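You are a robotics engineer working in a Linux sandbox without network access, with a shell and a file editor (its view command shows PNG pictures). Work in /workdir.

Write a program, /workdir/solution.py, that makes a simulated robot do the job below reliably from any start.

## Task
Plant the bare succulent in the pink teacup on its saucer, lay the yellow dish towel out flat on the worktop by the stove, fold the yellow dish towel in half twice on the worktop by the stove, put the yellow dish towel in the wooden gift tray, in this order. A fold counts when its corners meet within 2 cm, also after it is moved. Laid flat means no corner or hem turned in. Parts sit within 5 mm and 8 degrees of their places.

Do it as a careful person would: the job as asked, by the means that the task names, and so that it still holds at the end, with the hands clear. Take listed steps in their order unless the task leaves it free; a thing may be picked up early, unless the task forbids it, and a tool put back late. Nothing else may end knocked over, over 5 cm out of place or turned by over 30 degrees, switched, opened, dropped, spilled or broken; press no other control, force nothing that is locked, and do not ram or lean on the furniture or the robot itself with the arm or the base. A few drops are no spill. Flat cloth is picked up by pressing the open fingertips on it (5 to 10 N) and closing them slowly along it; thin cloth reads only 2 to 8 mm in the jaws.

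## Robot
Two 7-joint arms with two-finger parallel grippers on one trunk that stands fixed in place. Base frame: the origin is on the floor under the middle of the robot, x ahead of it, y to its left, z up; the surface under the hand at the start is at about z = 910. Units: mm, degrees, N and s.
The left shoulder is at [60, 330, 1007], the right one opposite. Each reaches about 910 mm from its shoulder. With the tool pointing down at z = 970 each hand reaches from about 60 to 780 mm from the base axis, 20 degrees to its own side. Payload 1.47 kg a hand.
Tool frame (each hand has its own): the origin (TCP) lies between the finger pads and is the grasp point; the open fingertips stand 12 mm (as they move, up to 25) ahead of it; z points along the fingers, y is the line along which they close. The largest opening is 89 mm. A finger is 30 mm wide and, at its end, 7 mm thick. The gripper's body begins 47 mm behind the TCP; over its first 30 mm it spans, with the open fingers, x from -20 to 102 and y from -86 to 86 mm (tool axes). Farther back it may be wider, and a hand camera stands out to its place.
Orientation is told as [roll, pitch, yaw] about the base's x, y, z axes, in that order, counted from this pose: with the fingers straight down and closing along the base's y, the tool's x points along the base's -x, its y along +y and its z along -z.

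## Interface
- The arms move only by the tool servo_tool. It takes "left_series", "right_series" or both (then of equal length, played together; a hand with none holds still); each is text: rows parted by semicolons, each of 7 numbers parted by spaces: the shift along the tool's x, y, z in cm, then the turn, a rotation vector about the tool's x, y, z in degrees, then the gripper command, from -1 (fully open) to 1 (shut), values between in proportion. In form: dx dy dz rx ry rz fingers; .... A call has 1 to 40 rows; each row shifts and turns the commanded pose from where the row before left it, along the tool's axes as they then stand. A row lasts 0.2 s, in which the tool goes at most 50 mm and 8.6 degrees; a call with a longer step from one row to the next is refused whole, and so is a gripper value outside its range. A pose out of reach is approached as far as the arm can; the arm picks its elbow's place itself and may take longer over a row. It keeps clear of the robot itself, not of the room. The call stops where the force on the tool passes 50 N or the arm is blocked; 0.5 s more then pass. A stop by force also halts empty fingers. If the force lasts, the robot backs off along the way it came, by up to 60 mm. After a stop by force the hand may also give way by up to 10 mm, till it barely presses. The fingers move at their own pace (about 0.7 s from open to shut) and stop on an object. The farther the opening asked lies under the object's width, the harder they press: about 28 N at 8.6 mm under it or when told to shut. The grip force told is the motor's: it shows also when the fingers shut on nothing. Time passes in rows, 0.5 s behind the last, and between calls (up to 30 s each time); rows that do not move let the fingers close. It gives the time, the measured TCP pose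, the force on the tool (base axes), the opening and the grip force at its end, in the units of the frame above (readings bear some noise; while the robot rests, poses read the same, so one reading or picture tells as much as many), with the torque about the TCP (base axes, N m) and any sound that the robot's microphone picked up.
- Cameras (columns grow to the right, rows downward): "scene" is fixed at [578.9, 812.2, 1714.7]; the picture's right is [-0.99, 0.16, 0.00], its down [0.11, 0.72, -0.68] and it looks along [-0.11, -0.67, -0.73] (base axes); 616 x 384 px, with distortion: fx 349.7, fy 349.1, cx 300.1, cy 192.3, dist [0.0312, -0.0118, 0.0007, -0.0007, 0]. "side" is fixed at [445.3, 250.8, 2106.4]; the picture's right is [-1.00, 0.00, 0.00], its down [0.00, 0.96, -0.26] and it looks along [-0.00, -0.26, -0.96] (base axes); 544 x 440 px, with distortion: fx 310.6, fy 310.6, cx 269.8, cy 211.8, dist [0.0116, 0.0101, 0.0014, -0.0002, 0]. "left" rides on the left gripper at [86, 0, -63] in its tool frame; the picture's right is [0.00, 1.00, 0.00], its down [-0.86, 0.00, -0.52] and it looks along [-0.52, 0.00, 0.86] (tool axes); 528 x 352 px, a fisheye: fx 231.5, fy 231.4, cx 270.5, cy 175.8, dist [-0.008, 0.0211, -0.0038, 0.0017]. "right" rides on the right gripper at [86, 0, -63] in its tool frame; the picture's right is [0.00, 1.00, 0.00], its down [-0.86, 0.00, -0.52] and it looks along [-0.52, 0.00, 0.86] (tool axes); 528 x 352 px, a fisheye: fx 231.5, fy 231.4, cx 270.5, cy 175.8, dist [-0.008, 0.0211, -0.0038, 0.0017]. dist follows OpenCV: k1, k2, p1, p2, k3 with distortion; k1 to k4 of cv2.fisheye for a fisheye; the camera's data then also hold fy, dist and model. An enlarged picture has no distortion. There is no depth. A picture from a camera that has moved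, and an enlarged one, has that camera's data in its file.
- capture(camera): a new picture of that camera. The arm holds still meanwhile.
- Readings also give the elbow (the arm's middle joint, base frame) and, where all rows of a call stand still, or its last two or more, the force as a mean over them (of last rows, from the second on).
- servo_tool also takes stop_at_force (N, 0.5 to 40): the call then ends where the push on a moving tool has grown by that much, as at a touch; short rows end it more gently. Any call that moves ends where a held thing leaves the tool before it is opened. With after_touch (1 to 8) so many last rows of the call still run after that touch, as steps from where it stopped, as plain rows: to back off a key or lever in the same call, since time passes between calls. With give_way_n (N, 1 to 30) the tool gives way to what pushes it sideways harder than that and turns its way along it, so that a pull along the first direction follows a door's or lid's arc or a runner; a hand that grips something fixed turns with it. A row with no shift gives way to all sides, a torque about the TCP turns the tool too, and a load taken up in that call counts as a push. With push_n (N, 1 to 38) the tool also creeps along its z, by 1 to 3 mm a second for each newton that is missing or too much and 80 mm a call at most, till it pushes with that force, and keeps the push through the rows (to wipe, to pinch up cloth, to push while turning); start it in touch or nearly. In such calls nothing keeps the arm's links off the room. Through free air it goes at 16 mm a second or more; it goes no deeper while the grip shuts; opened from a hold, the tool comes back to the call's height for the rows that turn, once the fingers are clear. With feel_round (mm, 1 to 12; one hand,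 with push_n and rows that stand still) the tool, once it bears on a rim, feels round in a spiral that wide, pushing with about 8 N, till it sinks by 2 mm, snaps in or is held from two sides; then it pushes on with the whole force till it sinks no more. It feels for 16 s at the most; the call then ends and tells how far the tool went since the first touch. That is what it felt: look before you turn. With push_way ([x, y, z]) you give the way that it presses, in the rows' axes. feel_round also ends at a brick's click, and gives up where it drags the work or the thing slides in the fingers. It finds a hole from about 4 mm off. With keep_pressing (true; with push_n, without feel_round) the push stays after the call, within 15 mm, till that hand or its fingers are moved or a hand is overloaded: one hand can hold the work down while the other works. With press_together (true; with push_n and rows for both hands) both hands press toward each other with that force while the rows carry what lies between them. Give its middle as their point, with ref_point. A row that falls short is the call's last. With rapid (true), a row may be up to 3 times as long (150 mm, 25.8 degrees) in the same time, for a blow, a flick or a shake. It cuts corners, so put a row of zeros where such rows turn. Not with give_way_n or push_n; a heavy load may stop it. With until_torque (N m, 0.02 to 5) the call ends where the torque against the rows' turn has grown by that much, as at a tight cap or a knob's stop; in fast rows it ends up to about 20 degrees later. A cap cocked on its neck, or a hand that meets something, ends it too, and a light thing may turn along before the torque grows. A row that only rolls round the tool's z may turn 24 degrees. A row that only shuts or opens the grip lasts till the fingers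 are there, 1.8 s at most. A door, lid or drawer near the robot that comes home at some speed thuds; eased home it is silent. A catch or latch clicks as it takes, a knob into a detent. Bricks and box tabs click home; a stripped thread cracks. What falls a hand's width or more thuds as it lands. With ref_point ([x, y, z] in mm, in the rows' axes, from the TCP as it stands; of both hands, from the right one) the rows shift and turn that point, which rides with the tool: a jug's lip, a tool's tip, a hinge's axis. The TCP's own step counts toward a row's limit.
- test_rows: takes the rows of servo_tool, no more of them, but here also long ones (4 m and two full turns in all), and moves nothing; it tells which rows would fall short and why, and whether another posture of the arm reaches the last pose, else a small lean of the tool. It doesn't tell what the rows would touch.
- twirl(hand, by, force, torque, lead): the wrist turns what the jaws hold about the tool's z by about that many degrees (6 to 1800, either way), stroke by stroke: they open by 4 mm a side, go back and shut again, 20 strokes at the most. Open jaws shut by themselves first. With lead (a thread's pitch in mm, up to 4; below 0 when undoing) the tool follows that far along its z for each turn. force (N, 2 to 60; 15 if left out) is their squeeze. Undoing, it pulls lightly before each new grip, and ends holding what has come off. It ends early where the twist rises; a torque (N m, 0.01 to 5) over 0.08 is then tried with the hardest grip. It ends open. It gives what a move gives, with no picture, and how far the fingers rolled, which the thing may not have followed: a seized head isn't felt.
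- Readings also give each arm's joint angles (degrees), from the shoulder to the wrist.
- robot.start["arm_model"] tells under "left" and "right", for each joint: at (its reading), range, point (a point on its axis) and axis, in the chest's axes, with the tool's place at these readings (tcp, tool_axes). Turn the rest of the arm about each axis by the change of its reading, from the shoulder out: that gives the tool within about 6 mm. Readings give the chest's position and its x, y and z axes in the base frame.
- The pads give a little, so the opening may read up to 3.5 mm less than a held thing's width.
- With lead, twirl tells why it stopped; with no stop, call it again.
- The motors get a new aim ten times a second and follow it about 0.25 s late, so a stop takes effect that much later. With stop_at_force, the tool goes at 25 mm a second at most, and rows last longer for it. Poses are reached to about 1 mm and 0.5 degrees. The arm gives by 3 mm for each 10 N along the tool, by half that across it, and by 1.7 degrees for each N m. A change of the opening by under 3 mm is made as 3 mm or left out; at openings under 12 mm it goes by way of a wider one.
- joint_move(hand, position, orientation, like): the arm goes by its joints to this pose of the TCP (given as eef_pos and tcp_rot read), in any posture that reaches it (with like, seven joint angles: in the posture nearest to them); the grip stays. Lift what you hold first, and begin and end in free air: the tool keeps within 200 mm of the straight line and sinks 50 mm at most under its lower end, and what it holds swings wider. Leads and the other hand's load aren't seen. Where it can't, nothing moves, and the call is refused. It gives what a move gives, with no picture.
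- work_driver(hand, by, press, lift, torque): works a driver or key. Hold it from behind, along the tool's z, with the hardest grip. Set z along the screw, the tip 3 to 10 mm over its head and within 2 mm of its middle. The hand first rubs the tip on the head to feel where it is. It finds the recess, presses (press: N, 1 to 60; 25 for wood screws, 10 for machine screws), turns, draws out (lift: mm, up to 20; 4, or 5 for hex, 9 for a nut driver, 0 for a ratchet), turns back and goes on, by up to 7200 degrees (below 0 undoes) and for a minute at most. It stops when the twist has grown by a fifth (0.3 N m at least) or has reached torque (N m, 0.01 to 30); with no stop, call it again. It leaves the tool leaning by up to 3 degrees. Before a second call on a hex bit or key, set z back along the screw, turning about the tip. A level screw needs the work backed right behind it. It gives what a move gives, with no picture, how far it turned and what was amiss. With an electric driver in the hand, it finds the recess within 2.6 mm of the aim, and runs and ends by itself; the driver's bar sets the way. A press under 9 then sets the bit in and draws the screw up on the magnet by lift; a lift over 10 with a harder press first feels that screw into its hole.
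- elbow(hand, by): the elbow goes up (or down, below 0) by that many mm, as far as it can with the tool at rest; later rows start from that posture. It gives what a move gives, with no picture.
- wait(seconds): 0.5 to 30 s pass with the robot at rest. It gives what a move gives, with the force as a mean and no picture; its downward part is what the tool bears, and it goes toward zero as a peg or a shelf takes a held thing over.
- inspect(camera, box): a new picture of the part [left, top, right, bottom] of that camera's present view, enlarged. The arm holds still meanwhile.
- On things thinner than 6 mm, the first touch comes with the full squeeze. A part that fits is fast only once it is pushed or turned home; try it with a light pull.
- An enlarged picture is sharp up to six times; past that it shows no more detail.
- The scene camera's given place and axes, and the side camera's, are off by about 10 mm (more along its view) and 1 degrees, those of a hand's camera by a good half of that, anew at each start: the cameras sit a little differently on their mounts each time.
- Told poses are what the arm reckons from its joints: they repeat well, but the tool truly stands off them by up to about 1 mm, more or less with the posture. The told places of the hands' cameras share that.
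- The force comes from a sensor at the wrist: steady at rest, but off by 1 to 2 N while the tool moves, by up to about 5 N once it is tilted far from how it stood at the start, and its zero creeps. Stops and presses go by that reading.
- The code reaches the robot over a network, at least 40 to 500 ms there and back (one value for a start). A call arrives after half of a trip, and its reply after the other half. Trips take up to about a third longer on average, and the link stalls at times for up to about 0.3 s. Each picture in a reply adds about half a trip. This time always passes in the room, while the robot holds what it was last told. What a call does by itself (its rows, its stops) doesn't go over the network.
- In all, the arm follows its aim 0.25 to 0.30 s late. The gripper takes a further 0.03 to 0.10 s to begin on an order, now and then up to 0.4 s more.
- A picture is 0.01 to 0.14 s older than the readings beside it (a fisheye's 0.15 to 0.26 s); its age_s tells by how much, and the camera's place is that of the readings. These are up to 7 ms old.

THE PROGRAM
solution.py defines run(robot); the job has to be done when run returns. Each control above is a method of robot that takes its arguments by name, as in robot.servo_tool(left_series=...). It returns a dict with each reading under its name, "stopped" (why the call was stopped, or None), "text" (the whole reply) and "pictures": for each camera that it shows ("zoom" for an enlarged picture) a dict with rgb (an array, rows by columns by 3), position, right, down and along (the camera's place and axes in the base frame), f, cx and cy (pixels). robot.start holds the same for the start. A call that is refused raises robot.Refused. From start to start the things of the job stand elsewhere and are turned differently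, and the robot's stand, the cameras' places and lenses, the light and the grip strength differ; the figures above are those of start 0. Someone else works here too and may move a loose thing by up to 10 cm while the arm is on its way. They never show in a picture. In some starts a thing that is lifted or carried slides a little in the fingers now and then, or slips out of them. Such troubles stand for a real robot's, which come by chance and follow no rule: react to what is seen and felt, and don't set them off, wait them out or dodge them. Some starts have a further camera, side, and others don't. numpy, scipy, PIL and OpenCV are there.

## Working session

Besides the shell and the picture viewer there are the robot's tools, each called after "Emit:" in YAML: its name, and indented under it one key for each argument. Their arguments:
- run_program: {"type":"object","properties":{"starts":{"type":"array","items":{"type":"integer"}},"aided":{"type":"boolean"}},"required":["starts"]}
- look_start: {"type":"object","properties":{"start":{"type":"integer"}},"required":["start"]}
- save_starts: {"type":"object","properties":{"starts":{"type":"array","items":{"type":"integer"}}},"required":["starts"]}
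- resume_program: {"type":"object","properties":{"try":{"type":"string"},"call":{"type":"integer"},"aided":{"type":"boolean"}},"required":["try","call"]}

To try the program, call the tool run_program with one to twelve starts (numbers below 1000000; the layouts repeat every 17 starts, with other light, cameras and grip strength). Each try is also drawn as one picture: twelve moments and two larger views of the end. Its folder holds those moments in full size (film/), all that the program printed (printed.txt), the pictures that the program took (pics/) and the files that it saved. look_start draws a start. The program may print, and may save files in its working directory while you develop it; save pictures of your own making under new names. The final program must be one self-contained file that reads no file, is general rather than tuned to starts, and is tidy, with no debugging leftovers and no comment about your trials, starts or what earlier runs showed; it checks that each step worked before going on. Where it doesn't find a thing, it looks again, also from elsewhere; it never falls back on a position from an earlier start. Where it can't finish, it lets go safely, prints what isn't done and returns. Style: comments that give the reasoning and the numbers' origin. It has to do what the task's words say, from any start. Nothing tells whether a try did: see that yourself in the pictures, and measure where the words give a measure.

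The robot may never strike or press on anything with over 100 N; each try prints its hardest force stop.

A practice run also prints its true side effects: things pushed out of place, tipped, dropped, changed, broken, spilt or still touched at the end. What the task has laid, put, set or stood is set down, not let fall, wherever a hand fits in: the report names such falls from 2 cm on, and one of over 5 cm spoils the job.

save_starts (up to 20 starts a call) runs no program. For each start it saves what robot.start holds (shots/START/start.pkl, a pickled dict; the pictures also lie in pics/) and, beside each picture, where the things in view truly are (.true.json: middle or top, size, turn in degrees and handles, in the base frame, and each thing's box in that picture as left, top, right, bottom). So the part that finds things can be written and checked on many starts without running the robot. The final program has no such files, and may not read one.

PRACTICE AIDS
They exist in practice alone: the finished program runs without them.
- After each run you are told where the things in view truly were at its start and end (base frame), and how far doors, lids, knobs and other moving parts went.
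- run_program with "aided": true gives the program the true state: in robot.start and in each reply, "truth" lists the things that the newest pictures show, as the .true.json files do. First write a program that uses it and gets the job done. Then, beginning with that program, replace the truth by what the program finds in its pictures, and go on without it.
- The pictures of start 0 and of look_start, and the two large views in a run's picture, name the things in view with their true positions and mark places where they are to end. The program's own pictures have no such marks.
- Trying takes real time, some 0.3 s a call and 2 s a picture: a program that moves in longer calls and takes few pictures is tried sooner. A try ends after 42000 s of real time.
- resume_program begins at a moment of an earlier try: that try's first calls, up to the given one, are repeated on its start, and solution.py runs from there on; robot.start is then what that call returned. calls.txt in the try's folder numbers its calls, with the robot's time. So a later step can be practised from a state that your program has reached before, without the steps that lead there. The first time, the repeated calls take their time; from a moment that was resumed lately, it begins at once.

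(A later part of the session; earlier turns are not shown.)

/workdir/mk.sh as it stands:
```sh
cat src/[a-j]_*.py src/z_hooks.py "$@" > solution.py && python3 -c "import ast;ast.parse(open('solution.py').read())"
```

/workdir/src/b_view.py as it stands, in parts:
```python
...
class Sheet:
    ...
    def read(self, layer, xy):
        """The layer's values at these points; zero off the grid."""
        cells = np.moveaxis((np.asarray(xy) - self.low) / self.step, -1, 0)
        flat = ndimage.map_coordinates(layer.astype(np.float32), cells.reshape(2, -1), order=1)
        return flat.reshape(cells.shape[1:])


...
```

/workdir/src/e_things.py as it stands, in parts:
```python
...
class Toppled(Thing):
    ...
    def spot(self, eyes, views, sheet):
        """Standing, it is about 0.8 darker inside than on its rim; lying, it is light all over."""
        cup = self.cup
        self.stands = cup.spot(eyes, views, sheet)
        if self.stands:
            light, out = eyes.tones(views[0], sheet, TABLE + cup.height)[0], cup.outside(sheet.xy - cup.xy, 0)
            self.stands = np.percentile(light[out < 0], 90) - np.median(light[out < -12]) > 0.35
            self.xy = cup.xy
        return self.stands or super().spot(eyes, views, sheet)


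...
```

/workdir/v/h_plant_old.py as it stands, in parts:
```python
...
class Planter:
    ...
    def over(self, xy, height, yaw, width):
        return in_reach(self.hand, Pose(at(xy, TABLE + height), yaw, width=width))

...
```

```bash
cd /workdir && cat src/f_towel.py src/i_tray.py src/j_main.py
```

```text
LONG, SHORT = 450.0, 315.0  # the towel's sides, measured on its outline


def tips_ahead(width):
    """How far the fingertips stand ahead of the TCP at this opening (the fingers swing on
    links); felt by touching the worktop."""
    return np.interp(width, [0, 20, 40, 50, 60, 76, 89], [24.3, 24.8, 23.6, 22.5, 20.7, 16.7, 11.8])


class Pinch:
    """Where and how the jaws gather the cloth. steady is the level direction toward the
    finger that is to stay in place, so that the rest of the towel is not dragged along."""

    def __init__(self, xy, yaw, width, inward, steady=(0.0, 0.0)):
        self.xy, self.yaw, self.width = np.array(xy, float), yaw, width
        self.inward, self.steady = inward, np.array(steady, float)

    @classmethod
    def across(cls, tip, depth=18.0, width=46.0):
        """Closes across the tip: it takes up least cloth, but some tips only buckle downward."""
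        return cls(tip.xy + depth * way(tip.inward), tip.inward, width, tip.inward)

    @classmethod
    def deep(cls, tip):
        return cls.across(tip, 30, 80)

    @classmethod
    def along(cls, tip, hem):
        """Closes along a hem, from just outside the corner to 60 mm in, the fingers' 30 mm
        wholly on the cloth: that raises a pleat at any corner."""
        u, normal = way(tip.hems[hem]), tip.hems[hem] + (-90 if hem else 90)
        return cls(tip.xy + 25 * u + 15 * way(normal), normal, 70.0, tip.inward, u)


class Unfolder:
    """Opens the towel out on the strip of worktop straight ahead, where both hands reach."""

    def __init__(self, arms, eyes):
        self.arms, self.eyes = arms, eyes
        self.others = {}                  # the things beside that strip, and the berth that each needs
        self.xy = np.array([510.0, 0.0])  # where to look for the towel first: the strip's middle
        self.held = {}                    # per holding hand: the corner's inward heading, from the yaw
        self.thinnest = 0.0               # the least opening at which the jaws have all their layers

    @property
    def front(self):
        return self.eyes.front

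    def look(self, hand, xy, half, height):
        target = at(xy, TABLE)
        self.arms.travel({hand: vantage(hand, target, INWARD[hand], height)})
        return Cloth(self.eyes, self.eyes.close_up(hand, target, half), Sheet.around(xy, half, 1.0))

    def overview(self, half=300):
        """The whole towel, seen from over its middle, wherever it lies."""
        self.arms.travel({"right": parked("right")})
        for _ in range(4):
            guess, cloth = self.xy, self.look("left", self.xy, half, 460)
            if not cloth.found:
                seen = (Cloth(self.eyes, view, self.eyes.worktop) for view in sweep(self.eyes))
                cloth = next((cloth for cloth in seen if cloth.found), None)
                if cloth is None:
                    raise Failed("the towel was not found")
                self.arms.travel({"right": parked("right")})
            self.xy = cloth.sheet.xy[cloth.mask].mean(0)
            if dist(self.xy, guess) < 30:
                break
        return cloth

    def go(self, goals):
        if not self.arms.travel(goals):
            raise Again(self.arms.now["stopped"] or "a pose was out of reach")

    def holds(self, hand):
        # A pleat reads 2 mm and more in the jaws, a single layer a little over 1.
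        return hand in self.held and self.arms.opening(hand) > 0.7

    def carry(self, goals, **options):
        """A move that ends the step if a hand loses the cloth or does not get near its goal."""
        arms = self.arms
        goals = {hand: [raised(hand, pose) for pose in poses] for hand, poses in goals.items()}
        arms.move(goals, **options)
        stopped = arms.now["stopped"]
        if not all(map(self.holds, self.held)):
            raise Again("the towel slipped out")
        if any(arms.opening(hand) < self.thinnest for hand in self.held):
            raise Again("a layer of the towel slipped out")
        if stopped and "stop_at_force" not in options:
            raise Again(stopped)
        if not stopped and any(dist(arms.place(hand), poses[-1].p) > 25 for hand, poses in goals.items()):
            raise Again("a pose was out of reach")

    def through(self, *stations, **options):
        self.carry({hand: [poses[hand] for poses in stations] for hand in HANDS}, **options)

    def pinch(self, hand, pinch):
        """Pinches the cloth up and lifts it a little; True if the hand holds it."""
        arms = self.arms
        # Of the two ways round, the one that leaves the wrist room to face the other hand later.
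        from_stop = SIDE[hand] * (heading(pinch.xy - SHOULDER[hand]) - pinch.yaw) % 360
        yaw = pinch.yaw + (0 if 20 < from_stop < 240 else 180)
        # The fingertips feel their way down from above the tray's rim, which is 40 mm high.
        pose = in_reach(hand, Pose(at(pinch.xy, TABLE + 50), wrist_yaw(hand, pinch.xy, yaw), width=pinch.width))
        above = pose.shifted(-tips_ahead(pinch.width) * pose.axes[:, 2])
        self.go({hand: above})
        if not arms.touch(hand, 60) or above.p[2] - arms.place(hand)[2] < 20:
            return False
        # The arm gives 3 mm for 10 N, so 2.2 mm below the touch presses with about 7 N.
        arms.move({hand: [arms.aim[hand].but(width=w).shifted(
            at(pinch.steady * (pinch.width - w) / 2, tips_ahead(w) - tips_ahead(pinch.width) - 2.2))
            for w in pinch.width * np.r_[1, np.linspace(1, 0, 7)]]})
        arms.move({hand: arms.aim[hand].but(width=0).shifted(35 * UP)})
        if arms.opening(hand) > 1.7:
            self.held[hand], self.thinnest = wrap(pinch.inward - arms.aim[hand].yaw), 0.0
        else:
            self.release(hand)
        return hand in self.held

    def release(self, *hands, width=60.0):
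        for hand in hands:
            self.held.pop(hand, None)
        self.arms.move({hand: self.arms.aim[hand].but(width=width) for hand in hands}, least_rows=2)

    def put_down(self):
        """Lays what still hangs from a hand back on the worktop, and parks the hands."""
        arms = self.arms
        holder = next(filter(self.holds, HANDS), None)
        free = [hand for hand in HANDS if hand != holder]
        self.release(*free)
        arms.travel({hand: parked(hand) for hand in free})
        if holder:
            pose, y = arms.aim[holder].but(lean=(0, 0)), SIDE[holder] * 90
            path = [raised(holder, pose.but(p=p, yaw=yaw)) for p, yaw in (
                (at(pose.p, 1450), pose.yaw), ((420, -y, 1450), INWARD[holder]), ((450, y, 960), INWARD[holder]))]
            arms.move({holder: path})
            self.release(holder)
            arms.travel({holder: parked(holder)})
            self.xy = np.array([440.0, 0.0])

    def take_tip(self, hand, near, *styles):
        """Looks closely at the tip near that place and pinches it, in each style in turn; gives
        the tip, or None."""
        for style in styles:
            tips = [tip for tip in self.look(hand, near, 100, 200).tips() if dist(tip.xy, near) < 60]
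            if not tips:
                break
            tip = min(tips, key=lambda tip: dist(tip.xy, near))
            if self.pinch(hand, style(tip)):
                return tip
            near = tip.xy
        return None

    def take_heap(self, cloth):
        """One hand takes the place that sticks out farthest, which is at or near a corner."""
        hand = "left" if self.xy[1] > -160 else "right"
        self.arms.travel({OTHER[hand]: parked(OTHER[hand])})
        # The hand needs worktop under its fingers, and room for its body beside them.
        near, far = self.front + 30, self.eyes.wall - 120
        tips = [tip for tip in cloth.tips() if near < tip.xy[0] < far and abs(tip.xy[1]) < 250
                and dist(tip.xy, SHOULDER[hand]) > 250
                and all(thing.outside(Pinch.across(tip).xy - thing.xy, thing.heading) > berth
                        for thing, berth in self.others.items())]
        tips.sort(key=lambda tip: 0.3 * (tip.angle + dist(tip.xy, SHOULDER[hand])) - dist(tip.xy, self.xy))
        middle = Pinch((np.clip(self.xy[0], near + 15, far), self.xy[1]), INWARD[hand], 80, 0)
        if not (any(self.take_tip(hand, tip.xy, Pinch.across, Pinch.deep) for tip in tips[:2])
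                or self.pinch(hand, middle)):
            raise Again("the towel could not be picked up")
        self.held[hand] = 0.0  # a bunched grip has no way that it must face
        return hand

    def facing(self, hand, xy, inward):
        """The yaw that points the held corner's cloth this way, as far as the wrist allows."""
        out = heading(np.asarray(xy[:2]) - SHOULDER[hand])
        return float(np.clip(180 + wrap(inward - self.held[hand] - 180), out + 20, out + 340))

    def trail(self, holder):
        """Hangs the towel from one hand and trails it along the worktop, which lays its lowest
        corner out; gives that corner's place and the length that hung. Held by one hand only, it
        stays well over the worktop, so that a slip does not put it on the floor."""
        arms, taker, side = self.arms, OTHER[holder], SIDE[holder]
        start, u = np.array([self.front + 135, -side * 180]), way(side * 42)
        hold = Pose(at(start, 1480), self.facing(holder, start, INWARD[holder]), width=0)
        watch = Pose((330, start[1] - side * 260, 1150), INWARD[taker], (0, side * 60))
        up = arms.aim[holder].but(p=at(arms.aim[holder].p, 1300), lean=(0, 0))
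        self.carry({holder: [up, hold], taker: [parked(taker), watch]})
        view = self.eyes.snap(taker, lowest=0.5)  # the towel shows between the fingers
        hanging = Cloth(self.eyes, view, Sheet((120, 880), (620, 1450), 2.0, True), start[1])
        # Should its colour not show against the window, it counts as hanging by its long side.
        length = hold.p[2] - hanging.ring[:, 1].min() if hanging.found else LONG
        low = TABLE + max(length - 190, 80)
        self.carry({holder: [Pose(at(start + along * u, z), self.facing(holder, start, heading(-u)), width=0)
                             for along, z in ((0, min(TABLE + length + 15, 1480)), (190, low + 20), (400, low))]})
        # With 190 mm to spare, the tip lies about 280 mm behind the hand.
        cloth = self.look(taker, start + 150 * u, 260, 400)
        if not cloth.found:
            raise Again("the towel's tip does not show on the worktop")
        return cloth.ring[np.argmin(cloth.ring @ u)], length

    def abreast(self, x, z, span, facing=0.0, lean=0.0):
        """Both hands side by side. Each corner points at the other hand, turned by facing toward
        the robot; close together, the wrists clear each other only within 40 degrees of INWARD."""
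        poses, most = {}, 40 if facing else 180
        for hand in HANDS:
            xy = (x, SIDE[hand] * span / 2)
            yaw = np.clip(self.facing(hand, xy, INWARD[hand] - SIDE[hand] * facing),
                          INWARD[hand] - most, INWARD[hand] + most)
            poses[hand] = in_reach(hand, Pose(at(xy, z), yaw, (lean, 0), 0), 0.0)
        return poses

    def tauten(self, x, z, least, most, facing=0.0):
        """Draws the hands apart till the cloth pulls; gives how far apart they are then."""
        self.through(self.abreast(x, z, least, facing))
        self.through(self.abreast(x, z, most, facing), stop_at_force=2.5)
        return dist(self.arms.place("left"), self.arms.place("right"))

    def take_diagonal(self, cloth):
        """Hand over hand to two opposite corners: whatever the towel hangs by, its lowest point
        is a corner, and from a corner it is the opposite one. Gives the span between the hands."""
        holder = self.take_heap(cloth)
        for _ in range(4):
            taker = OTHER[holder]
            near, length = self.trail(holder)
            hem = 0 if taker == "right" else 1  # the one that keeps the wrist from its stops
            tip = self.take_tip(taker, near, lambda tip: Pinch.along(tip, hem) if tip.square else Pinch.across(tip),
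                                lambda tip: Pinch.along(tip, 1 - hem))
            if not tip:
                continue
            span = self.tauten(470, 1250, max(length - 160, 220), 590)
            # The diagonal is 549 mm, of which each pinch takes up about 20. A tip that is not
            # square may be a fold beside the corner, so more is asked of it.
            if span > (495 if tip.square else 520):
                return span
            self.through(self.abreast(470, 1250, max(span - 100, 220)))
            self.release(holder)
            holder = taker
        raise Again("two opposite corners were not found")

    def take_short_edge(self, span):
        """Lays the towel down doubled along its diagonal. Each free corner then sticks out as a
        tip, and shares a short edge with the nearer end; the upper flap's pair is taken."""
        self.through(self.abreast(560, 1170, span - 4), self.abreast(310, 960, span - 4))
        self.release("right")
        cloth = self.look("right", (470, 0), 280, 360)
        flaps = {}
        for hand in HANDS:
            end = (310, SIDE[hand] * span / 2)
            tips = [tip for tip in cloth.tips() if tip.xy[0] > 400 and 200 < dist(tip.xy, end) < 345]
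            if tips:
                flaps[hand] = max(tips, key=lambda tip: tip.xy[0])
        if not flaps:
            raise Again("the doubled towel shows no corner")
        # The flaps' patterns lie 20 degrees apart, and where they overlap the upper one's shows.
        shown = cloth.weave((440, np.mean([tip.xy[1] for tip in flaps.values()]) * (len(flaps) - 1)), 40)
        keeper = min(flaps, key=lambda hand: abs(wrap(4 * (
            cloth.weave(flaps[hand].xy + 50 * way(flaps[hand].inward), 40) - shown))))
        if keeper == "right":
            self.release("left")
            self.arms.travel({"left": parked("left")})
            ring = self.look("right", (320, -200), 170, 300).ring
            if not (len(ring) and self.take_tip("right", ring[ring[:, 1].argmin()], Pinch.across, Pinch.deep)):
                raise Again("the doubled towel's end could not be pinched")
        # Closing along the long hem, the jaws raise their pleat along the edge that is held, where
        # it pulls out again. Along the towel's side it would topple into a flap.
        hem = 1 - HANDS.index(keeper)
        if not self.take_tip(OTHER[keeper], flaps[keeper].xy, lambda tip: Pinch.along(tip, hem),
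                             lambda tip: Pinch.along(tip, 1 - hem)):
            raise Again("a corner could not be pinched")

    def spread(self):
        """Lifts the short edge, lets the far hem hang past the worktop's front and draws the
        towel back up over that edge, which smooths it."""
        arms = self.arms
        self.through({hand: arms.aim[hand].shifted(120 * UP) for hand in HANDS})
        span = self.tauten(400, 1430, 190, 330, 45) - 4
        self.through(*[self.abreast(self.front + dx, z, span, 45, lean) for dx, z, lean in (
            (-18, 1410, 30), (-33, 1240, 15), (137, 1150, 0), (367, 1000, 0), (479, 945, 0))], speed=180)
        self.release(*HANDS, width=70)
        arms.travel({hand: arms.aim[hand].but(p=at(arms.aim[hand].p, CRUISE)) for hand in HANDS})
        self.xy = np.array([self.front + 267, 0.0])

    def unfold(self, cloth):
        self.take_short_edge(self.take_diagonal(cloth))
        self.spread()


LOADING = np.array([470.0, 225.0]), 0.0  # the tray's place and heading at which both hands reach in


class Tray(Thing):
    """The gift tray. The left hand slides it by the middle of its right wall."""

    def __init__(self, arms, eyes, views):
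        super().__init__("gift tray", wood, 40, (160, 125))
        self.arms, self.eyes = arms, eyes
        find(eyes, self, views)
        self.look()
        self.home = self.xy, self.heading

    def look(self):
        for _ in range(3):
            guess = self.xy
            self.arms.travel({"left": vantage("left", at(guess, TABLE + 40), INWARD["left"], 430)})
            if not self.spot(self.eyes, [self.eyes.snap("left")], Sheet.around(guess, 330, 2.0)):
                find(self.eyes, self)
            if dist(self.xy, guess) < 40:
                break

    def on_rim(self, xy, degrees, height, width):
        """The fingertips at this height on both sides of the right wall, which is 7 mm thick."""
        return Pose(at(xy + 121 * way(degrees - 90), TABLE + height + tips_ahead(width)), 180 + degrees, width=width)

    def slide_to(self, xy, degrees):
        arms = self.arms

        def there():
            self.look()
            return dist(self.xy, xy) < 12 and abs(self.heading - degrees) < 5

        def slide():
            here = lambda height, width: self.on_rim(self.xy, self.heading, height, width)
            if not (arms.travel({"left": here(52, 36)}) and arms.move({"left": here(22, 36)}, stop_at_force=4)):
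                raise Again("the fingers did not get over the tray's wall")
            arms.move({"left": [here(22, width) for width in (18, 0, 0)]})
            if not 4 < arms.opening("left") < 14:
                raise Again("the tray's wall is not in the jaws")
            arms.move({"left": self.on_rim(xy, degrees, 22, 0)}, speed=100)
            self.xy = arms.place("left")[:2] + 121 * way(arms.aim["left"].yaw - 90)
            let_go()

        def let_go():
            pose = arms.aim["left"].but(width=26)
            arms.move({"left": [pose] * 3 + [pose.shifted(70 * UP)]}, speed=120)

        persist(slide, let_go, there, tries=4)

    def make_room(self, lane):
        """The towel needs the worktop up to half its length from its lane, and the left hand,
        which lays down the end of its diagonal, up to y = 350 in front of x = 420."""
        self.look()
        edge = lane + LONG / 2
        needed = np.array([(x, y) for x in range(200, 801, 20) for y in np.linspace(edge, 350 if x < 421 else edge, 8)])
        if self.outside(needed - self.xy, self.heading).min() < 0:
            self.slide_to(np.array([635.0, max(edge + 140, self.home[0][1])]), 0.0)


STEPS = ("plant the succulent in the teacup on its saucer", "lay the towel out flat",
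         "fold the towel in half twice", "put the towel in the gift tray",
         "slide the gift tray back to its place")


class Job:
    """The steps in their order, with a note of those that have been seen to hold."""

    def __init__(self, robot):
        self.arms = Arms(robot)
        self.eyes = Eyes(self.arms)
        self.towel = Folder(self.arms, self.eyes)
        self.views = self.planter = self.tray = None
        self.done = dict.fromkeys(STEPS, False)

    def plant(self):
        self.views = self.eyes.survey()
        self.arms.travel({"left": parked("left")})
        self.planter = Planter(self.arms, self.eyes, self.views)
        self.planter.make_room()
        self.planter.run()
        self.done[STEPS[0]] = True

    def clear_lane(self):
        """Makes the strip of worktop straight ahead ready for the towel."""
        self.arms.travel({"right": parked("right")})
        self.tray = Tray(self.arms, self.eyes, self.views)
        # The hand's body passes over the tray's rim, but not over the succulent.
        self.towel.others = {self.tray: 45, self.planter.plant: 120}
        self.towel.lane = np.clip(self.planter.saucer.xy[1] + 65 + LONG / 2, -40, 10)
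        self.tray.make_room(self.towel.lane)
        persist(self.towel.feel_front, self.towel.put_down, tries=3)

    def pack(self):
        """The towel's steps. After a mishap they go on from the folds that it still has."""
        towel = self.towel
        self.tray.make_room(towel.lane)
        if towel.folds:
            towel.measure()
        if not (towel.folds and towel.has_folds(towel.folds)):
            towel.folds, self.done[STEPS[2]] = 0, False
            towel.lay_flat()
            self.done[STEPS[1]] = True
        while towel.folds < 2:
            towel.fold()
        self.done[STEPS[2]] = True
        towel.put_in(self.tray)
        self.done[STEPS[3]] = True

    def tray_back(self):
        self.tray.slide_to(*self.tray.home)
        self.done[STEPS[4]] = True

    def check_plant(self):
        """Someone may have touched it meanwhile. Within the task's 5 mm and the view's error it
        is left alone."""
        self.arms.travel({"left": parked("left")})
        if not self.planter.planted(6.0):
            self.done[STEPS[0]] = False
            self.planter.run()
            self.done[STEPS[0]] = True


def run(robot):
    job = Job(robot)

    def attempt(step):
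        """Does a step, and lets go if it cannot be finished."""
        try:
            return step() or True
        except (Again, Failed, robot.Refused) as trouble:
            print("Stopped:", trouble)
            with suppress(robot.Refused):
                if job.planter and job.planter.holding():
                    job.planter.let_go()
                job.towel.put_down()
            return False

    if attempt(job.plant) and attempt(job.clear_lane):
        attempt(lambda: persist(job.pack, job.towel.put_down, tries=6))
        attempt(job.tray_back)
        attempt(job.check_plant)
        attempt(job.towel.put_down)
    missing = [step for step in STEPS if not job.done[step]]
    print("Not done: " + "; ".join(missing) if missing else "The job is done.")
```

```bash
cd /workdir && cat src/g_fold.py src/z_hooks.py
```

```text
OVERHANG = 22.0  # of a hem past the worktop's front: more would droop out of the finger's way
DEPTH = 21.0     # of that hem in the jaws, whose pads end just short of the worktop
INSET = 25.0     # from the towel's side to a finger's middle
STAGGER = 4.5    # of the first fold's layers, which the outer one loses round the second fold
LIFT = 45.0      # of a fold's path over the line along which limp cloth would hang plumb


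def turned(xy, about, degrees):
    cos, sin = way(degrees)
    return about + np.array([[cos, -sin], [sin, cos]]) @ (np.asarray(xy[:2]) - about)


def splay(hand, out):
    """The sideways lean of a hand this far out on its own side. It keeps the wrist, 250 mm behind
    the fingertips, from 85 to 150 mm out: clear of the other wrist and of its own shoulder."""
    return np.array([0.0, SIDE[hand] * np.degrees((out - np.clip(out, 85, 150)) / 250)])


def on_pad(end, yaw, lean, width):
    """The leaning pose in which the lower finger's pad ends at this point."""
    pose = Pose(end, yaw, lean, width)
    _, across, along = pose.axes.T
    return pose.but(p=end - tips_ahead(width) * along + np.sign(across[2]) * width / 2 * across)


class Folder(Unfolder):
    """Smooths, folds and carries the opened towel. A pinch would leave a pleat and take one
    layer only, so from here on a hem is slid over the worktop's front and held by its faces."""

    def __init__(self, arms, eyes):
        super().__init__(arms, eyes)
        self.cloth = self.patch = None  # the newest overview, and the figure that fits it
        self.span = 0.0                 # between the hands on a hem
        self.lane = 0.0                 # the y at which it fits crosswise between tray and saucer
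        self.smoothed = 0               # how often it has been laid anew or turned since it was unfolded
        self.relaid = 0                 # how often it has been laid anew since it was turned
        self.folds = 0                  # how many neat folds it was last seen to have

    def feel_front(self):
        """The pictures give the worktop's front to about 5 mm, and the fingers have to pass it by
        as little. So a fingertip feels for it, in the posture in which it takes a hem."""
        arms = self.arms
        pose = lambda dx, z: on_pad(at((self.front + dx, 130), TABLE + z), INWARD["left"], (35, 0), OPEN)
        self.go({"left": pose(-17, 120)})
        arms.move({"left": pose(-17, -12)})
        arms.move({"left": pose(15, -12)}, speed=10, stop_at_force=3)
        met, error = arms.now["stopped"], arms.place("left")[0] - pose(0, -12).p[0]
        arms.move({"left": [pose(-17, -12), pose(-17, 120)]})
        if not met or abs(error) > 10:
            raise Again("the worktop's front was not felt where it shows")
        self.eyes.front += error

    def measure(self, half=300):
        self.cloth = self.overview(half)
        self.patch = Patch(self.cloth)
        return self.patch

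    def slide(self, poses, about, turn, goal):
        """Presses open fingertips on the towel and moves it as a whole: turned about a point,
        which goes to the goal. The layers hold on to each other better than to the worktop."""
        arms = self.arms
        self.go(poses)
        for hand in poses:
            arms.touch(hand, 40)
        pressed = {hand: arms.aim[hand].shifted(-3 * UP) for hand in poses}  # about 10 N
        arms.move({hand: [pose.but(p=at(turned(pose.p, about, turn * s) + s * (goal - about), pose.p[2]),
                                   yaw=pose.yaw + turn * s) for s in np.linspace(0, 1, 4)]
                   for hand, pose in pressed.items()}, speed=80, turn_rate=25)
        arms.move({hand: arms.aim[hand].shifted(50 * UP) for hand in poses})

    def turn_open(self, by):
        """Turns the open towel under both hands. Crosswise it lies close to the worktop's front,
        where its corners pass the tray and the saucer."""
        centre = self.patch.centre
        self.xy = np.array([self.front + 257, 0] if self.patch.crosswise else [self.front + 162, self.lane])
        self.slide({hand: Pose(at(centre + SIDE[hand] * 110 * way(90 - by / 2), TABLE + 42),
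                               INWARD[hand] - by / 2 - SIDE[hand] * 25) for hand in HANDS}, centre, by, self.xy)

    def turn_folded(self, by):
        """Turns the folded towel under one hand, unless a short side faces the robot already."""
        if self.patch.crosswise:
            self.xy = np.array([self.front + 217, 0.0])
            self.slide({"left": Pose(at(self.patch.centre, TABLE + 42), 180 - by / 2)}, self.patch.centre, by, self.xy)
            self.measure(230)

    @property
    def y(self):
        return self.lane if self.patch.crosswise else 0.0

    def overhang(self):
        """Slides the towel till its front hem sticks out over the worktop's front. The hem may be
        bowed, so it counts where the fingers will take it."""
        ends, inward, along = self.patch.hems[0], way(-self.patch.slant), way(90 - self.patch.slant)
        offsets = self.cloth.ring - ends[:, None]
        ends = ends + np.outer([(near[np.abs(near @ along) < INSET + 15] @ inward).min() for near in offsets], inward)
        middle, width, turn = ends.mean(0), dist(*ends), 90 - heading(ends[0] - ends[1])
        out = np.clip(width / 2 - 45, 55, 140)
        self.slide({hand: Pose(at(turned(middle + (90, SIDE[hand] * out), middle, -turn), TABLE + 42),
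                               INWARD[hand] - turn, splay(hand, out)) for hand in HANDS},
                   middle, turn, np.array([self.front - OVERHANG, self.y]))
        self.span = width - 2 * INSET

    def corner(self, hand, guess, sense):
        """The lying layer's corner on this hand's side, seen from where the hand stands: the near
        one (sense 1) or the far one (-1). It is told from its two edges, clear of the fingers."""
        view = self.eyes.close_up(hand, at(guess, TABLE), 90)
        cloth = Cloth(self.eyes, view, Sheet.around(guess, 100, 1.0))
        inward = np.array([sense, -SIDE[hand]])
        ring = cloth.ring * inward
        if not cloth.found:
            raise Again("a corner is not where it should be")
        corner = ring[np.argmin(ring.sum(1))]
        for axis, marks in ((0, (4, 8, 12, 16, 20)), (1, (28, 32, 36, 40, 44))):
            strips = [ring[np.abs(ring[:, 1 - axis] - corner[1 - axis] - mark) < 3, axis] for mark in marks]
            corner[axis] = np.median([strip.min() for strip in strips if len(strip)] or corner[axis])
        return corner * inward

    def corners(self, x, sense=1):
        half = self.span / 2 + INSET
        corners = np.array([self.corner(hand, np.array([x, self.y + SIDE[hand] * half]), sense) for hand in HANDS])
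        if abs(dist(*corners) - 2 * half) > 35 or np.abs(corners[:, 0] - x).max() > 60:
            raise Again("a corner is not where it should be")
        return corners

    def hem(self, xy, z, lean=35.0, skew=0.0, width=0.0):
        """Both hands on a hem whose middle is at xy, z above the worktop. The fingers lean along
        the heading skew, square to the hem. On a long hem the cameras ride on the inside, where
        they meet neither the shoulders nor the succulent."""
        poses = {}
        for hand in HANDS:
            end = at(xy + SIDE[hand] * self.span / 2 * way(skew + 90), TABLE + z)
            yaw = INWARD[OTHER[hand] if self.patch.crosswise else hand] + skew
            tilt = turned((lean, 0) + splay(hand, self.span / 2 + SIDE[hand] * self.y), np.zeros(2), skew)
            tilt = raised(hand, on_pad(end, yaw, tilt, width).shifted(10 * UP)).lean
            poses[hand] = on_pad(end, yaw, tilt, width)
        return poses

    def take_hem(self):
        """Takes the overhanging hem at both corners."""
        arms, front = self.arms, self.front
        self.through(self.hem((front - 5, self.y), 120, width=OPEN))
        corners = self.corners(front - OVERHANG)
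        if corners[:, 0].max() > front - 5:  # a drooping corner looks up to 15 mm shorter
            raise Again("the hem does not stick out far enough")
        y, self.span = corners[:, 1].mean(), dist(*corners) - 2 * INSET
        # The lower fingers go down outside the hem, in under it, and up with it. They start below
        # the 30 mm slab, so they pass its lower edge wider than its upper one.
        self.through(*[self.hem((front + dx, y), z, width=OPEN) for dx, z in ((-32, 20), (-32, -35), (-6, -35))])
        self.through(self.hem((front - 2, y), 7, width=OPEN), speed=60)
        self.through(*[self.hem((front - 2, y), 7, width=w) for w in (70, 52, 36, 22, 10, 0, 0)])
        # Two layers read 2.4 mm or more and four 4.3. One that drops out is hidden under the rest,
        # but takes 1 mm off the reading.
        self.held, self.thinnest = dict.fromkeys(HANDS, 0.0), (0.0, 2.2, 3.8)[self.folds]
        self.through(self.hem((front + 7, y), 70))
        # The corners slide inward on the rising fingers, so the hem is drawn straight again.
        before = dist(arms.place("left"), arms.place("right"))
        self.span += 36
        self.through(self.hem((front + 7, y), 70), speed=9, stop_at_force=2.0)
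        self.span += dist(arms.place("left"), arms.place("right")) - before - 36 - 5

    def comb(self, length, depth):
        """Hangs the towel beyond the worktop's front, so that its end is drawn up over that edge
        and lands flat instead of tucking under."""
        self.through(*[self.hem((self.front + dx, self.y), z, 20) for dx, z in
                       ((7, length + 15), (-43, length + 15), (-43, length - depth))], speed=170)

    def let_go(self, *steps):
        """Opens and draws the lower fingers out from under the hem, by hem()'s arguments."""
        self.held = {}
        self.through(*[self.hem(*step) for step in steps], speed=70)

    def lay_again(self):
        """Turns the towel end for end; what was turned in at the far end hangs free and falls flat."""
        length = SHORT if self.patch.crosswise else LONG
        far = self.front + length + 22
        low = 13 if self.patch.crosswise else 8  # splayed fingers need more height
        self.overhang()
        self.take_hem()
        self.comb(length - 20, 0.44 * length)
        self.through(*[self.hem((far - back * length, self.y), low + 2 + up * length, lean)
                       for back, up, lean in ((0.74, 0.42, 20), (0.23, 0.13, 0), (0, 0, -8))], speed=140)
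        self.let_go(*[((far + on, self.y), low + up, -8, 0, width) for on, up, width in
                      ((0, 2, 25), (0, 0, 50), (0, 0, 50), (40, 0, 50), (40, 72, 50))])
        self.xy = np.array([far + 12 - length / 2, self.y])

    def lay_hem(self, xy, z, lean, skew, back):
        self.let_go(*[(xy - by * way(skew), z + up, lean, skew, width) for by, up, width in
                      ((0, 0, 12), (0, 0, 24), (0, 0, 24), (back, 3, 24), (back + 5, 70, 24))])

    def whole_hems(self):
        """For the front, right, far and left side of a towel that is at least half open, whether it
        is as long as a hem. A flap along a neighbouring side takes 30 mm or more off it."""
        limits = np.roll([(SHORT - 23, SHORT + 30), (LONG - 50, LONG + 30)] * 2, int(self.patch.crosswise), 0)
        return [self.cloth.area > LONG * SHORT / 2 and low < dist(*hem) < high
                for hem, (low, high) in zip(self.patch.hems, limits)]

    def lies(self, hand, corner):
        """Whether this corner lies out flat. One that stands up shows only from right above, where
        it blunts the smoothed outline from about 105 degrees to about 135."""
        self.arms.travel({OTHER[hand]: parked(OTHER[hand])})
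        return any(dist(tip.xy, corner) < 40 for tip in self.look(hand, corner, 90, 220).tips(120))

    def press_down(self, hand, corner):
        """A front corner that has been pinched may stay standing up, and the jaws would then fold
        it in. It is tipped over outward and pressed down."""
        u = way(-self.patch.slant - SIDE[hand] * 45)
        yaw = wrist_yaw(hand, corner, heading(u) - SIDE[hand] * 90)
        sweep = [Pose(at(corner + along * u, TABLE + tips_ahead(0) + z), yaw, width=0)
                 for along, z in ((75, 40), (75, 12), (25, 13), (18, 7))]
        self.arms.travel({OTHER[hand]: parked(OTHER[hand])})
        self.go({hand: sweep[0]})
        self.arms.move({hand: sweep[1:]}, speed=45)
        self.arms.touch(hand, 15)

    def is_flat(self):
        """Whether the outline is the towel's full rectangle, lengthwise, and all corners lie. The
        least corner or hem that the cloth turns in takes 20 mm off it; it is good to about 5."""
        if self.measure().crosswise or not self.whole_hems()[0]:
            return False
        standing = [(hand, end) for hand, end in zip(HANDS, self.patch.hems[0]) if not self.lies(hand, end)]
        for hand, end in standing:
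            if end[0] > self.front + 10:  # the fingers need worktop under them
                self.press_down(hand, end)
        if standing:
            self.measure()
        # By the wall there is no room to press a corner; laid anew, it comes to the front.
        unsure = standing + list(zip(HANDS, self.patch.hems[2][::-1]))
        errors = np.sort(self.patch.sides) - 5 - (SHORT, SHORT, LONG, LONG)
        flat = self.patch.flaw < 12 and np.abs(errors).max() < 12 and all(self.lies(*corner) for corner in unsure)
        self.arms.travel({"right": parked("right")})
        return flat

    def flatten(self):
        """Lays the towel anew by a whole hem, which is first turned to the front; a flap along a
        long side opens only when it hangs crosswise. A towel with no whole hem is unfolded."""
        front, right, far, left = self.whole_hems()
        enough = (1 if right and left else 2) if self.patch.crosswise else 3
        self.smoothed += 1
        if self.smoothed > 10 or not (front or right or far or left):
            self.smoothed = self.relaid = 0
            self.unfold(self.cloth)
        elif front and self.relaid < enough:
            self.relaid += 1
            self.lay_again()
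        else:
            self.relaid = 0
            self.turn_open(90 if left and (self.patch.crosswise or not right) else -90)

    def lay_flat(self):
        persist(self.flatten, self.put_down, self.is_flat, tries=30)

    def has_folds(self, folds, slack=0.0):
        """Whether the outline is that of so many neat folds. Each layer adds about 3 mm to it.
        Corners that miss by 20 mm along the last fold's way add 10 more, and sideways 20."""
        halved, whole = (LONG / 2, SHORT) if folds == 1 else (SHORT / 2, LONG / 2)
        excess = np.sort(self.patch.sides) - (halved, halved, whole, whole) - 3 * 2 ** folds
        return self.patch.flaw < 16 + slack and excess.min() > -22 and (excess - slack < (10, 10, 18, 18)).all()

    def fold(self):
        """Takes the front hem and lays its corners on the two that lie. The open towel's far end is
        too far for that, so it is first hung and trailed out, and the fold comes back toward the
        robot. The second fold goes straight over, which leaves the lying layers on each other."""
        self.turn_folded(90)
        self.overhang()
        self.take_hem()
        # x is where the lying corners will be, and sense the way from them to the crease.
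        length, x, sense = (SHORT, self.front + 262, -1) if self.folds else (LONG, self.front + 92, 1)
        free, rise = length - DEPTH, length / 2 - DEPTH
        if not self.folds:
            self.comb(free, 60)
            self.through(self.hem((self.front - 43 + 0.5 * free, 0), 0.55 * free, 20),
                         self.hem((x + 0.8 * free, 0), 0.3 * free, 20), speed=140)
        self.through(self.hem((x + sense * (length / 2 + 15), 0), rise - 15, 5 * sense), speed=140)
        ends = self.corners(x, sense) + (sense * (DEPTH + 3), 0)  # the outline is 3 mm too wide
        end, skew = ends.mean(0) - (0, 0 if self.folds else STAGGER), heading(ends[0] - ends[1]) - 90
        u = sense * way(skew)
        # The cloth bows out on its way down, and a crease stays where it first forms. On a lower
        # path it would form past the middle, and the upper half would drag the lower one along.
        self.through(*[self.hem(end + to_go * u, z, lean * sense, skew) for to_go, z, lean in
                       ((rise - LIFT / 2, rise + LIFT / 2, 5), (30, 30 + LIFT, 35), (0, 15, 45))], speed=100)
        self.lay_hem(end, 15, 45 * sense, skew, 45 * sense)
        self.xy = end + (length / 4 - 25) * u
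        self.measure(230)
        if not self.has_folds(self.folds + 1):
            raise Again("the fold's corners do not meet")
        self.folds += 1

    def put_in(self, tray):
        """Hangs the twice folded towel by the edge that has its corners, and lays it in the tray
        from the far wall toward the near one."""
        self.turn_folded(-90)
        self.overhang()
        self.arms.travel({"right": parked("right")})
        tray.slide_to(*LOADING)
        self.take_hem()
        self.folds = 0  # once it is over the tray, it can only be picked up as a heap
        free, u = LONG / 2 - DEPTH + 2, way(tray.heading)
        over = lambda along, z, lean: self.hem(tray.xy + along * u, z, lean, tray.heading)
        self.through(self.hem((300, 0), free + 70), over(135, free + 70, 35), speed=150)
        self.through(over(130, free + 20, 35), over(60, free - 30, 35), over(-45, 60, 28), speed=100)
        # Below the rim the hands feel their way, in case the tray has been moved meanwhile.
        self.through(over(-79, 25, 22), stop_at_force=8)
        if self.arms.now["stopped"]:
            raise Again("a hand met the tray")
        self.lay_hem(tray.xy - 79 * u, 25, 22, tray.heading, 18)
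        self.xy = tray.xy
        self.measure(230)
        # The tray's walls are 7 mm thick.
        if tray.outside(self.patch.corners - tray.xy, tray.heading).max() > -5:
            raise Again("the towel is not wholly in the tray")
        if not self.has_folds(2, slack=10):  # against the light wood the outline is less sure
            raise Again("the folds have come apart")

# ---- development hooks
import time, pickle, sys, traceback, os
from PIL import Image
np.set_printoptions(precision=1, suppress=True, linewidth=200)
class Cap(BaseException): pass
CAP=[900]; TRUTH={}; NCALL=[0]; G={}; KEEP=[]; LOGF=open('log.txt','w'); T0=time.time(); BRIEF=[]
def log(*a):
    print(f"#{NCALL[0]} t{G['a'].now['clock']:.0f}",*a,file=LOGF,flush=True)
def brief(s): BRIEF.append(s); log('>>',s)
_call=Arms.call
def _dcall(self,name,**k):
    if self.now['clock']>CAP[0]: raise Cap()
    r=_call(self,name,**k); NCALL[0]+=1
    if name=='joint_move': log('JM',k['hand'],G.get('j',{}).get(k['hand']),'>',r[k['hand']+'_joint angles'],'off',np.array(r[k['hand']+'_eef_pos'])-k['position'])
    if 'left_joint angles' in r: G['j']={h:r[h+'_joint angles'] for h in HANDS}
    for th in r.get('truth',[]) or []: TRUTH[th['name']]=th
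    st=r.get('stopped')
    if st and ('stop_at_force' not in k or 'left the tool' in st): log('STOP',sys._getframe(2).f_code.co_name,st[:150])
    snd=[l for l in r['text'].split('\n') if 'sound' in l.lower() or 'thud' in l.lower()]
    if snd: log('SOUND',snd[0][:100])
    return r
Arms.call=_dcall
_ainit=Arms.__init__
def _dinit(self,robot):
    _ainit(self,robot); G['a']=self
    for th in robot.start.get('truth',[]) or []: TRUTH[th['name']]=th
Arms.__init__=_dinit
_move=Arms.move
def _dmove(self,goals,*r,**k):
    ok=_move(self,goals,*r,**k)
    if not ok and not self.now['stopped']:
        g={h:(v[-1] if isinstance(v,list) else v) for h,v in goals.items()}
        log('SHORT',[f.name for f in traceback.extract_stack()[-6:-1]],{h:(v.p,round(v.yaw),v.lean,'at',self.place(h),round(self.aim[h].yaw),self.now[h+'_joint angles']) for h,v in g.items()}); BRIEF.append('short!')
    return ok
Arms.move=_dmove
_einit=Eyes.__init__
def _deinit(self,arms): _einit(self,arms); G['e']=self
Eyes.__init__=_deinit
def corners():
    t=TRUTH.get('yellow dish towel'); return None if t is None else np.array(t['own_corners'])
def towel_truth():
    C=corners()
    if C is None: return ''
    t=TRUTH['yellow dish towel']
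    return 'T '+' '.join(','.join(str(int(v)) for v in c-[0,0,910]) for c in C)+f" open {t['lies_open']} top {int(t['top_z']-910)} d "+' '.join(str(int(dist(C[i],C[j]))) for i,j in((0,1),(1,2),(2,3),(3,0),(0,2),(1,3)))
_cinit=Cloth.__init__
def _dcloth(self,eyes,view,sheet,level=TABLE+2):
    _cinit(self,eyes,view,sheet,level)
    f=sys._getframe(1)
    while f.f_code.co_name in('look','overview','measure','<genexpr>','<listcomp>','corners','w'): f=f.f_back
    tag=f.f_code.co_name.replace('take_','')+('U' if sheet.upright else '')
    rgb,_=view.lay_out(sheet,level); im=np.ascontiguousarray(rgb.copy()); im[~self.seen]//=3
    px=lambda p: tuple(int(round(v)) for v in ((np.array(p[:2])-sheet.low)/sheet.step)[::-1])
    for p in self.ring[::3]: cv2.circle(im,px(p),0,(255,0,0),-1)
    for t in self.tips():
        for h in t.hems: cv2.line(im,px(t.xy),px(t.xy+25*way(h)),(0,0,255),1)
    if corners() is not None:
        for i,p in enumerate(corners()):
            if sheet.upright: p=[p[0],p[2]]
            cv2.circle(im,px(p),4,(0,255,255),1); cv2.putText(im,str(i),px(np.array(p[:2])+[0,8]),0,.5,(0,255,255))
    Image.fromarray(np.rot90(im) if sheet.upright else im).save(f'c{NCALL[0]:04d}_{tag}.jpg',quality=88)
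    KEEP.append((f'{NCALL[0]}{tag}',view.hand,view.picture,sheet.low,sheet.shape,sheet.step,dict(TRUTH),sheet.upright,level))
Cloth.__init__=_dcloth
def hook(cls,name,after):
    f=getattr(cls,name)
    def w(self,*r,**k):
        v=f(self,*r,**k); s=after(self,v,*r)
        if s: log(name,s)
        return v
    setattr(cls,name,w)
NAMES={'saucer':'small pink saucer','teacup':'pink teacup','succulent':'bare succulent','gift tray':'tray'}
def true_xy(name):
    t=TRUTH.get(NAMES.get(name))
    if t is None: return None
    c=np.array((t.get('centre') or t.get('top'))[:2])
    return c-9*way(t['yaw']) if name=='teacup' else c
hook(Thing,'fit',lambda s,v,*r:G.update(score=v[0]))
hook(Planter,'cup_stands',lambda s,v:f"{v} {s.cup.xy} h{s.cup.heading:.0f} saucer {s.saucer.xy} {TRUTH.get('pink teacup')}")
hook(Planter,'stand_up',lambda s,v,*r:brief('standup'))
hook(Planter,'slide_saucer',lambda s,v,*r:brief('slide'))
hook(Planter,'plant_stands',lambda s,v:brief('LIES') or f"{s.plant.xy} {s.plant.heading} {TRUTH.get('bare succulent')}" if not v else '')
hook(Thing,'spot',lambda s,v,*r:f"{s.name} {G['score']:.2f} {s.xy} "+(f"err {s.xy-true_xy(s.name)}" if v and true_xy(s.name) is not None else str(v)))
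hook(Planter,'choose_grip',lambda s,v,th,goal,*r:f"{th.name} {v} to {goal}")
hook(Arms,'touch',lambda s,v,h,*r:f"{s.place(h)} {v} {s.force(h)}" if sys._getframe(2).f_code.co_name in('bring','let_go') else '')
_bring=Planter.bring
def bring(self,th,*r):
    log('grip',self.arms.opening('right'),self.arms.now['right_grip_force'],self.arms.aim['right'].width); return _bring(self,th,*r)
Planter.bring=bring
hook(Planter,'cup_seated',lambda s,v:f"{v} {s.cup.xy-s.saucer.xy} {s.cup.foot}")
def _planted(s,v,*r):
    if v: brief('planted'+(' %.1f %.1f tilt %d %d'%(dist(true_xy('teacup'),true_xy('saucer')),dist(true_xy('teacup'),true_xy('succulent')),TRUTH['pink teacup']['tilt'],TRUTH['bare succulent']['tilt']) if TRUTH else ''))
    return f"{v} {s.plant.xy-s.saucer.xy}"
hook(Planter,'planted',_planted)
hook(Unfolder,'pinch',lambda s,v,h,p:f"{h} {p.xy} y{s.arms.aim[h].yaw:.0f} w{p.width:.0f}>{s.arms.opening(h)} {v}")
hook(Unfolder,'take_tip',lambda s,v,*r:f"angle {v.angle:.0f}" if v else 'none')
hook(Unfolder,'trail',lambda s,v,*r:f"{v[0]} length {v[1]:.0f} "+towel_truth())
hook(Unfolder,'tauten',lambda s,v,*r:brief(f"s{v:.0f}"))
hook(Cloth,'weave',lambda s,v,xy,r:f"{np.array(xy)} {v:.0f}")
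hook(Folder,'measure',lambda s,v,*r:f"{v.sides} hems {[int(dist(*h)) for h in v.hems]} X{int(v.crosswise)} sl{v.slant:.0f} flaw {v.flaw:.1f} area {s.cloth.area/LONG/SHORT:.2f} "+towel_truth())
hook(Folder,'is_flat',lambda s,v:brief(f"{'FLAT' if v else 'no'}:{s.patch.flaw:.0f}"+(f"/{TRUTH['yellow dish towel']['lies_open']}" if TRUTH else '')) if s.cloth.area>.6*LONG*SHORT else '')
hook(Folder,'corners',lambda s,v,*r:f"{v.ravel()} "+towel_truth())
def _hem(s,v):
    if TRUTH: s.arms.call('capture',camera='left')
    return f"depth [0 0] span {s.span:.0f} w {[s.arms.opening(h) for h in HANDS]} F {[s.arms.force(h) for h in HANDS]} "+towel_truth()
hook(Folder,'take_hem',_hem)
def gaps():
    C=corners()
    if C is None: return ''
    return '/'.join(str(int(dist(C[i],C[j]))) for i,j in((1,2),(3,0),(0,1),(2,3),(0,2),(1,3)) if dist(C[i],C[j])<120)
hook(Folder,'has_folds',lambda s,v,n,*r:brief(f"f{n}{'ok' if v else 'BAD'}({np.sort(s.patch.sides)[1]:.0f},{s.patch.sides.max():.0f},{s.patch.flaw:.0f})[{gaps()}]"))
hook(Folder,'press_down',lambda s,v,*r:brief('PRESS'))
hook(Folder,'lies',lambda s,v,h,c:brief(f'lies{h[0]}{c[0]:.0f}:{int(v)}') or towel_truth())
hook(Folder,'put_in',lambda s,v,*r:brief('in'))
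hook(Folder,'turn_folded',lambda s,v,L:gaps())
hook(Folder,'turn_open',lambda s,v,L:brief(f'TURN{L}'))
hook(Folder,'lay_again',lambda s,v:brief('relay'+'X'*int(s.patch.crosswise)))
_ginit=Again.__init__
def _dagain(self,*r):
    _ginit(self,*r); brief('AGAIN('+sys._getframe(2).f_code.co_name+':'+str(r[0])[:45]+')')
Again.__init__=_dagain
def wrapped(main):
    def run(robot):
        try: main(robot)
        except Cap: BRIEF.append('CAP')
        except Exception: traceback.print_exc(file=sys.stdout)
        if 'e' in G: pickle.dump((KEEP,G['e'].mount,G['e'].cast),open('views.pkl','wb'))
        print(' '.join(BRIEF),f"end[{gaps()}] t{G['a'].now['clock']:.0f} rt{time.time()-T0:.0f}")
    return run
run=wrapped(run)
def resumed(robot,cal):
    a=Arms(robot); e=Eyes(a); e.mount,e.cast=cal; return a,e,Folder(a,e)
```

```bash
cd /workdir && python3 - <<'E'
import re
p='src/e_things.py'; s=open(p).read()
s=s.replace('"""Standing, it is about 0.8 darker inside than on its rim; lying, it is light all over."""','"""Standing, it is about 1 darker inside than on its rim; lying, under 0.2."""').replace("np.median(light[out < -12]) > 0.35","np.median(light[out < -12]) > 0.5")
open(p,'w').write(s)
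E
sh mk.sh src/e40.py && ls runs | tail -5; df -h /workdir | tail -1
```

```text
066_start82
066_start87
066_start88
066_start89
066_start90
/dev/vda        252G  3.4G   78G   5% /
```

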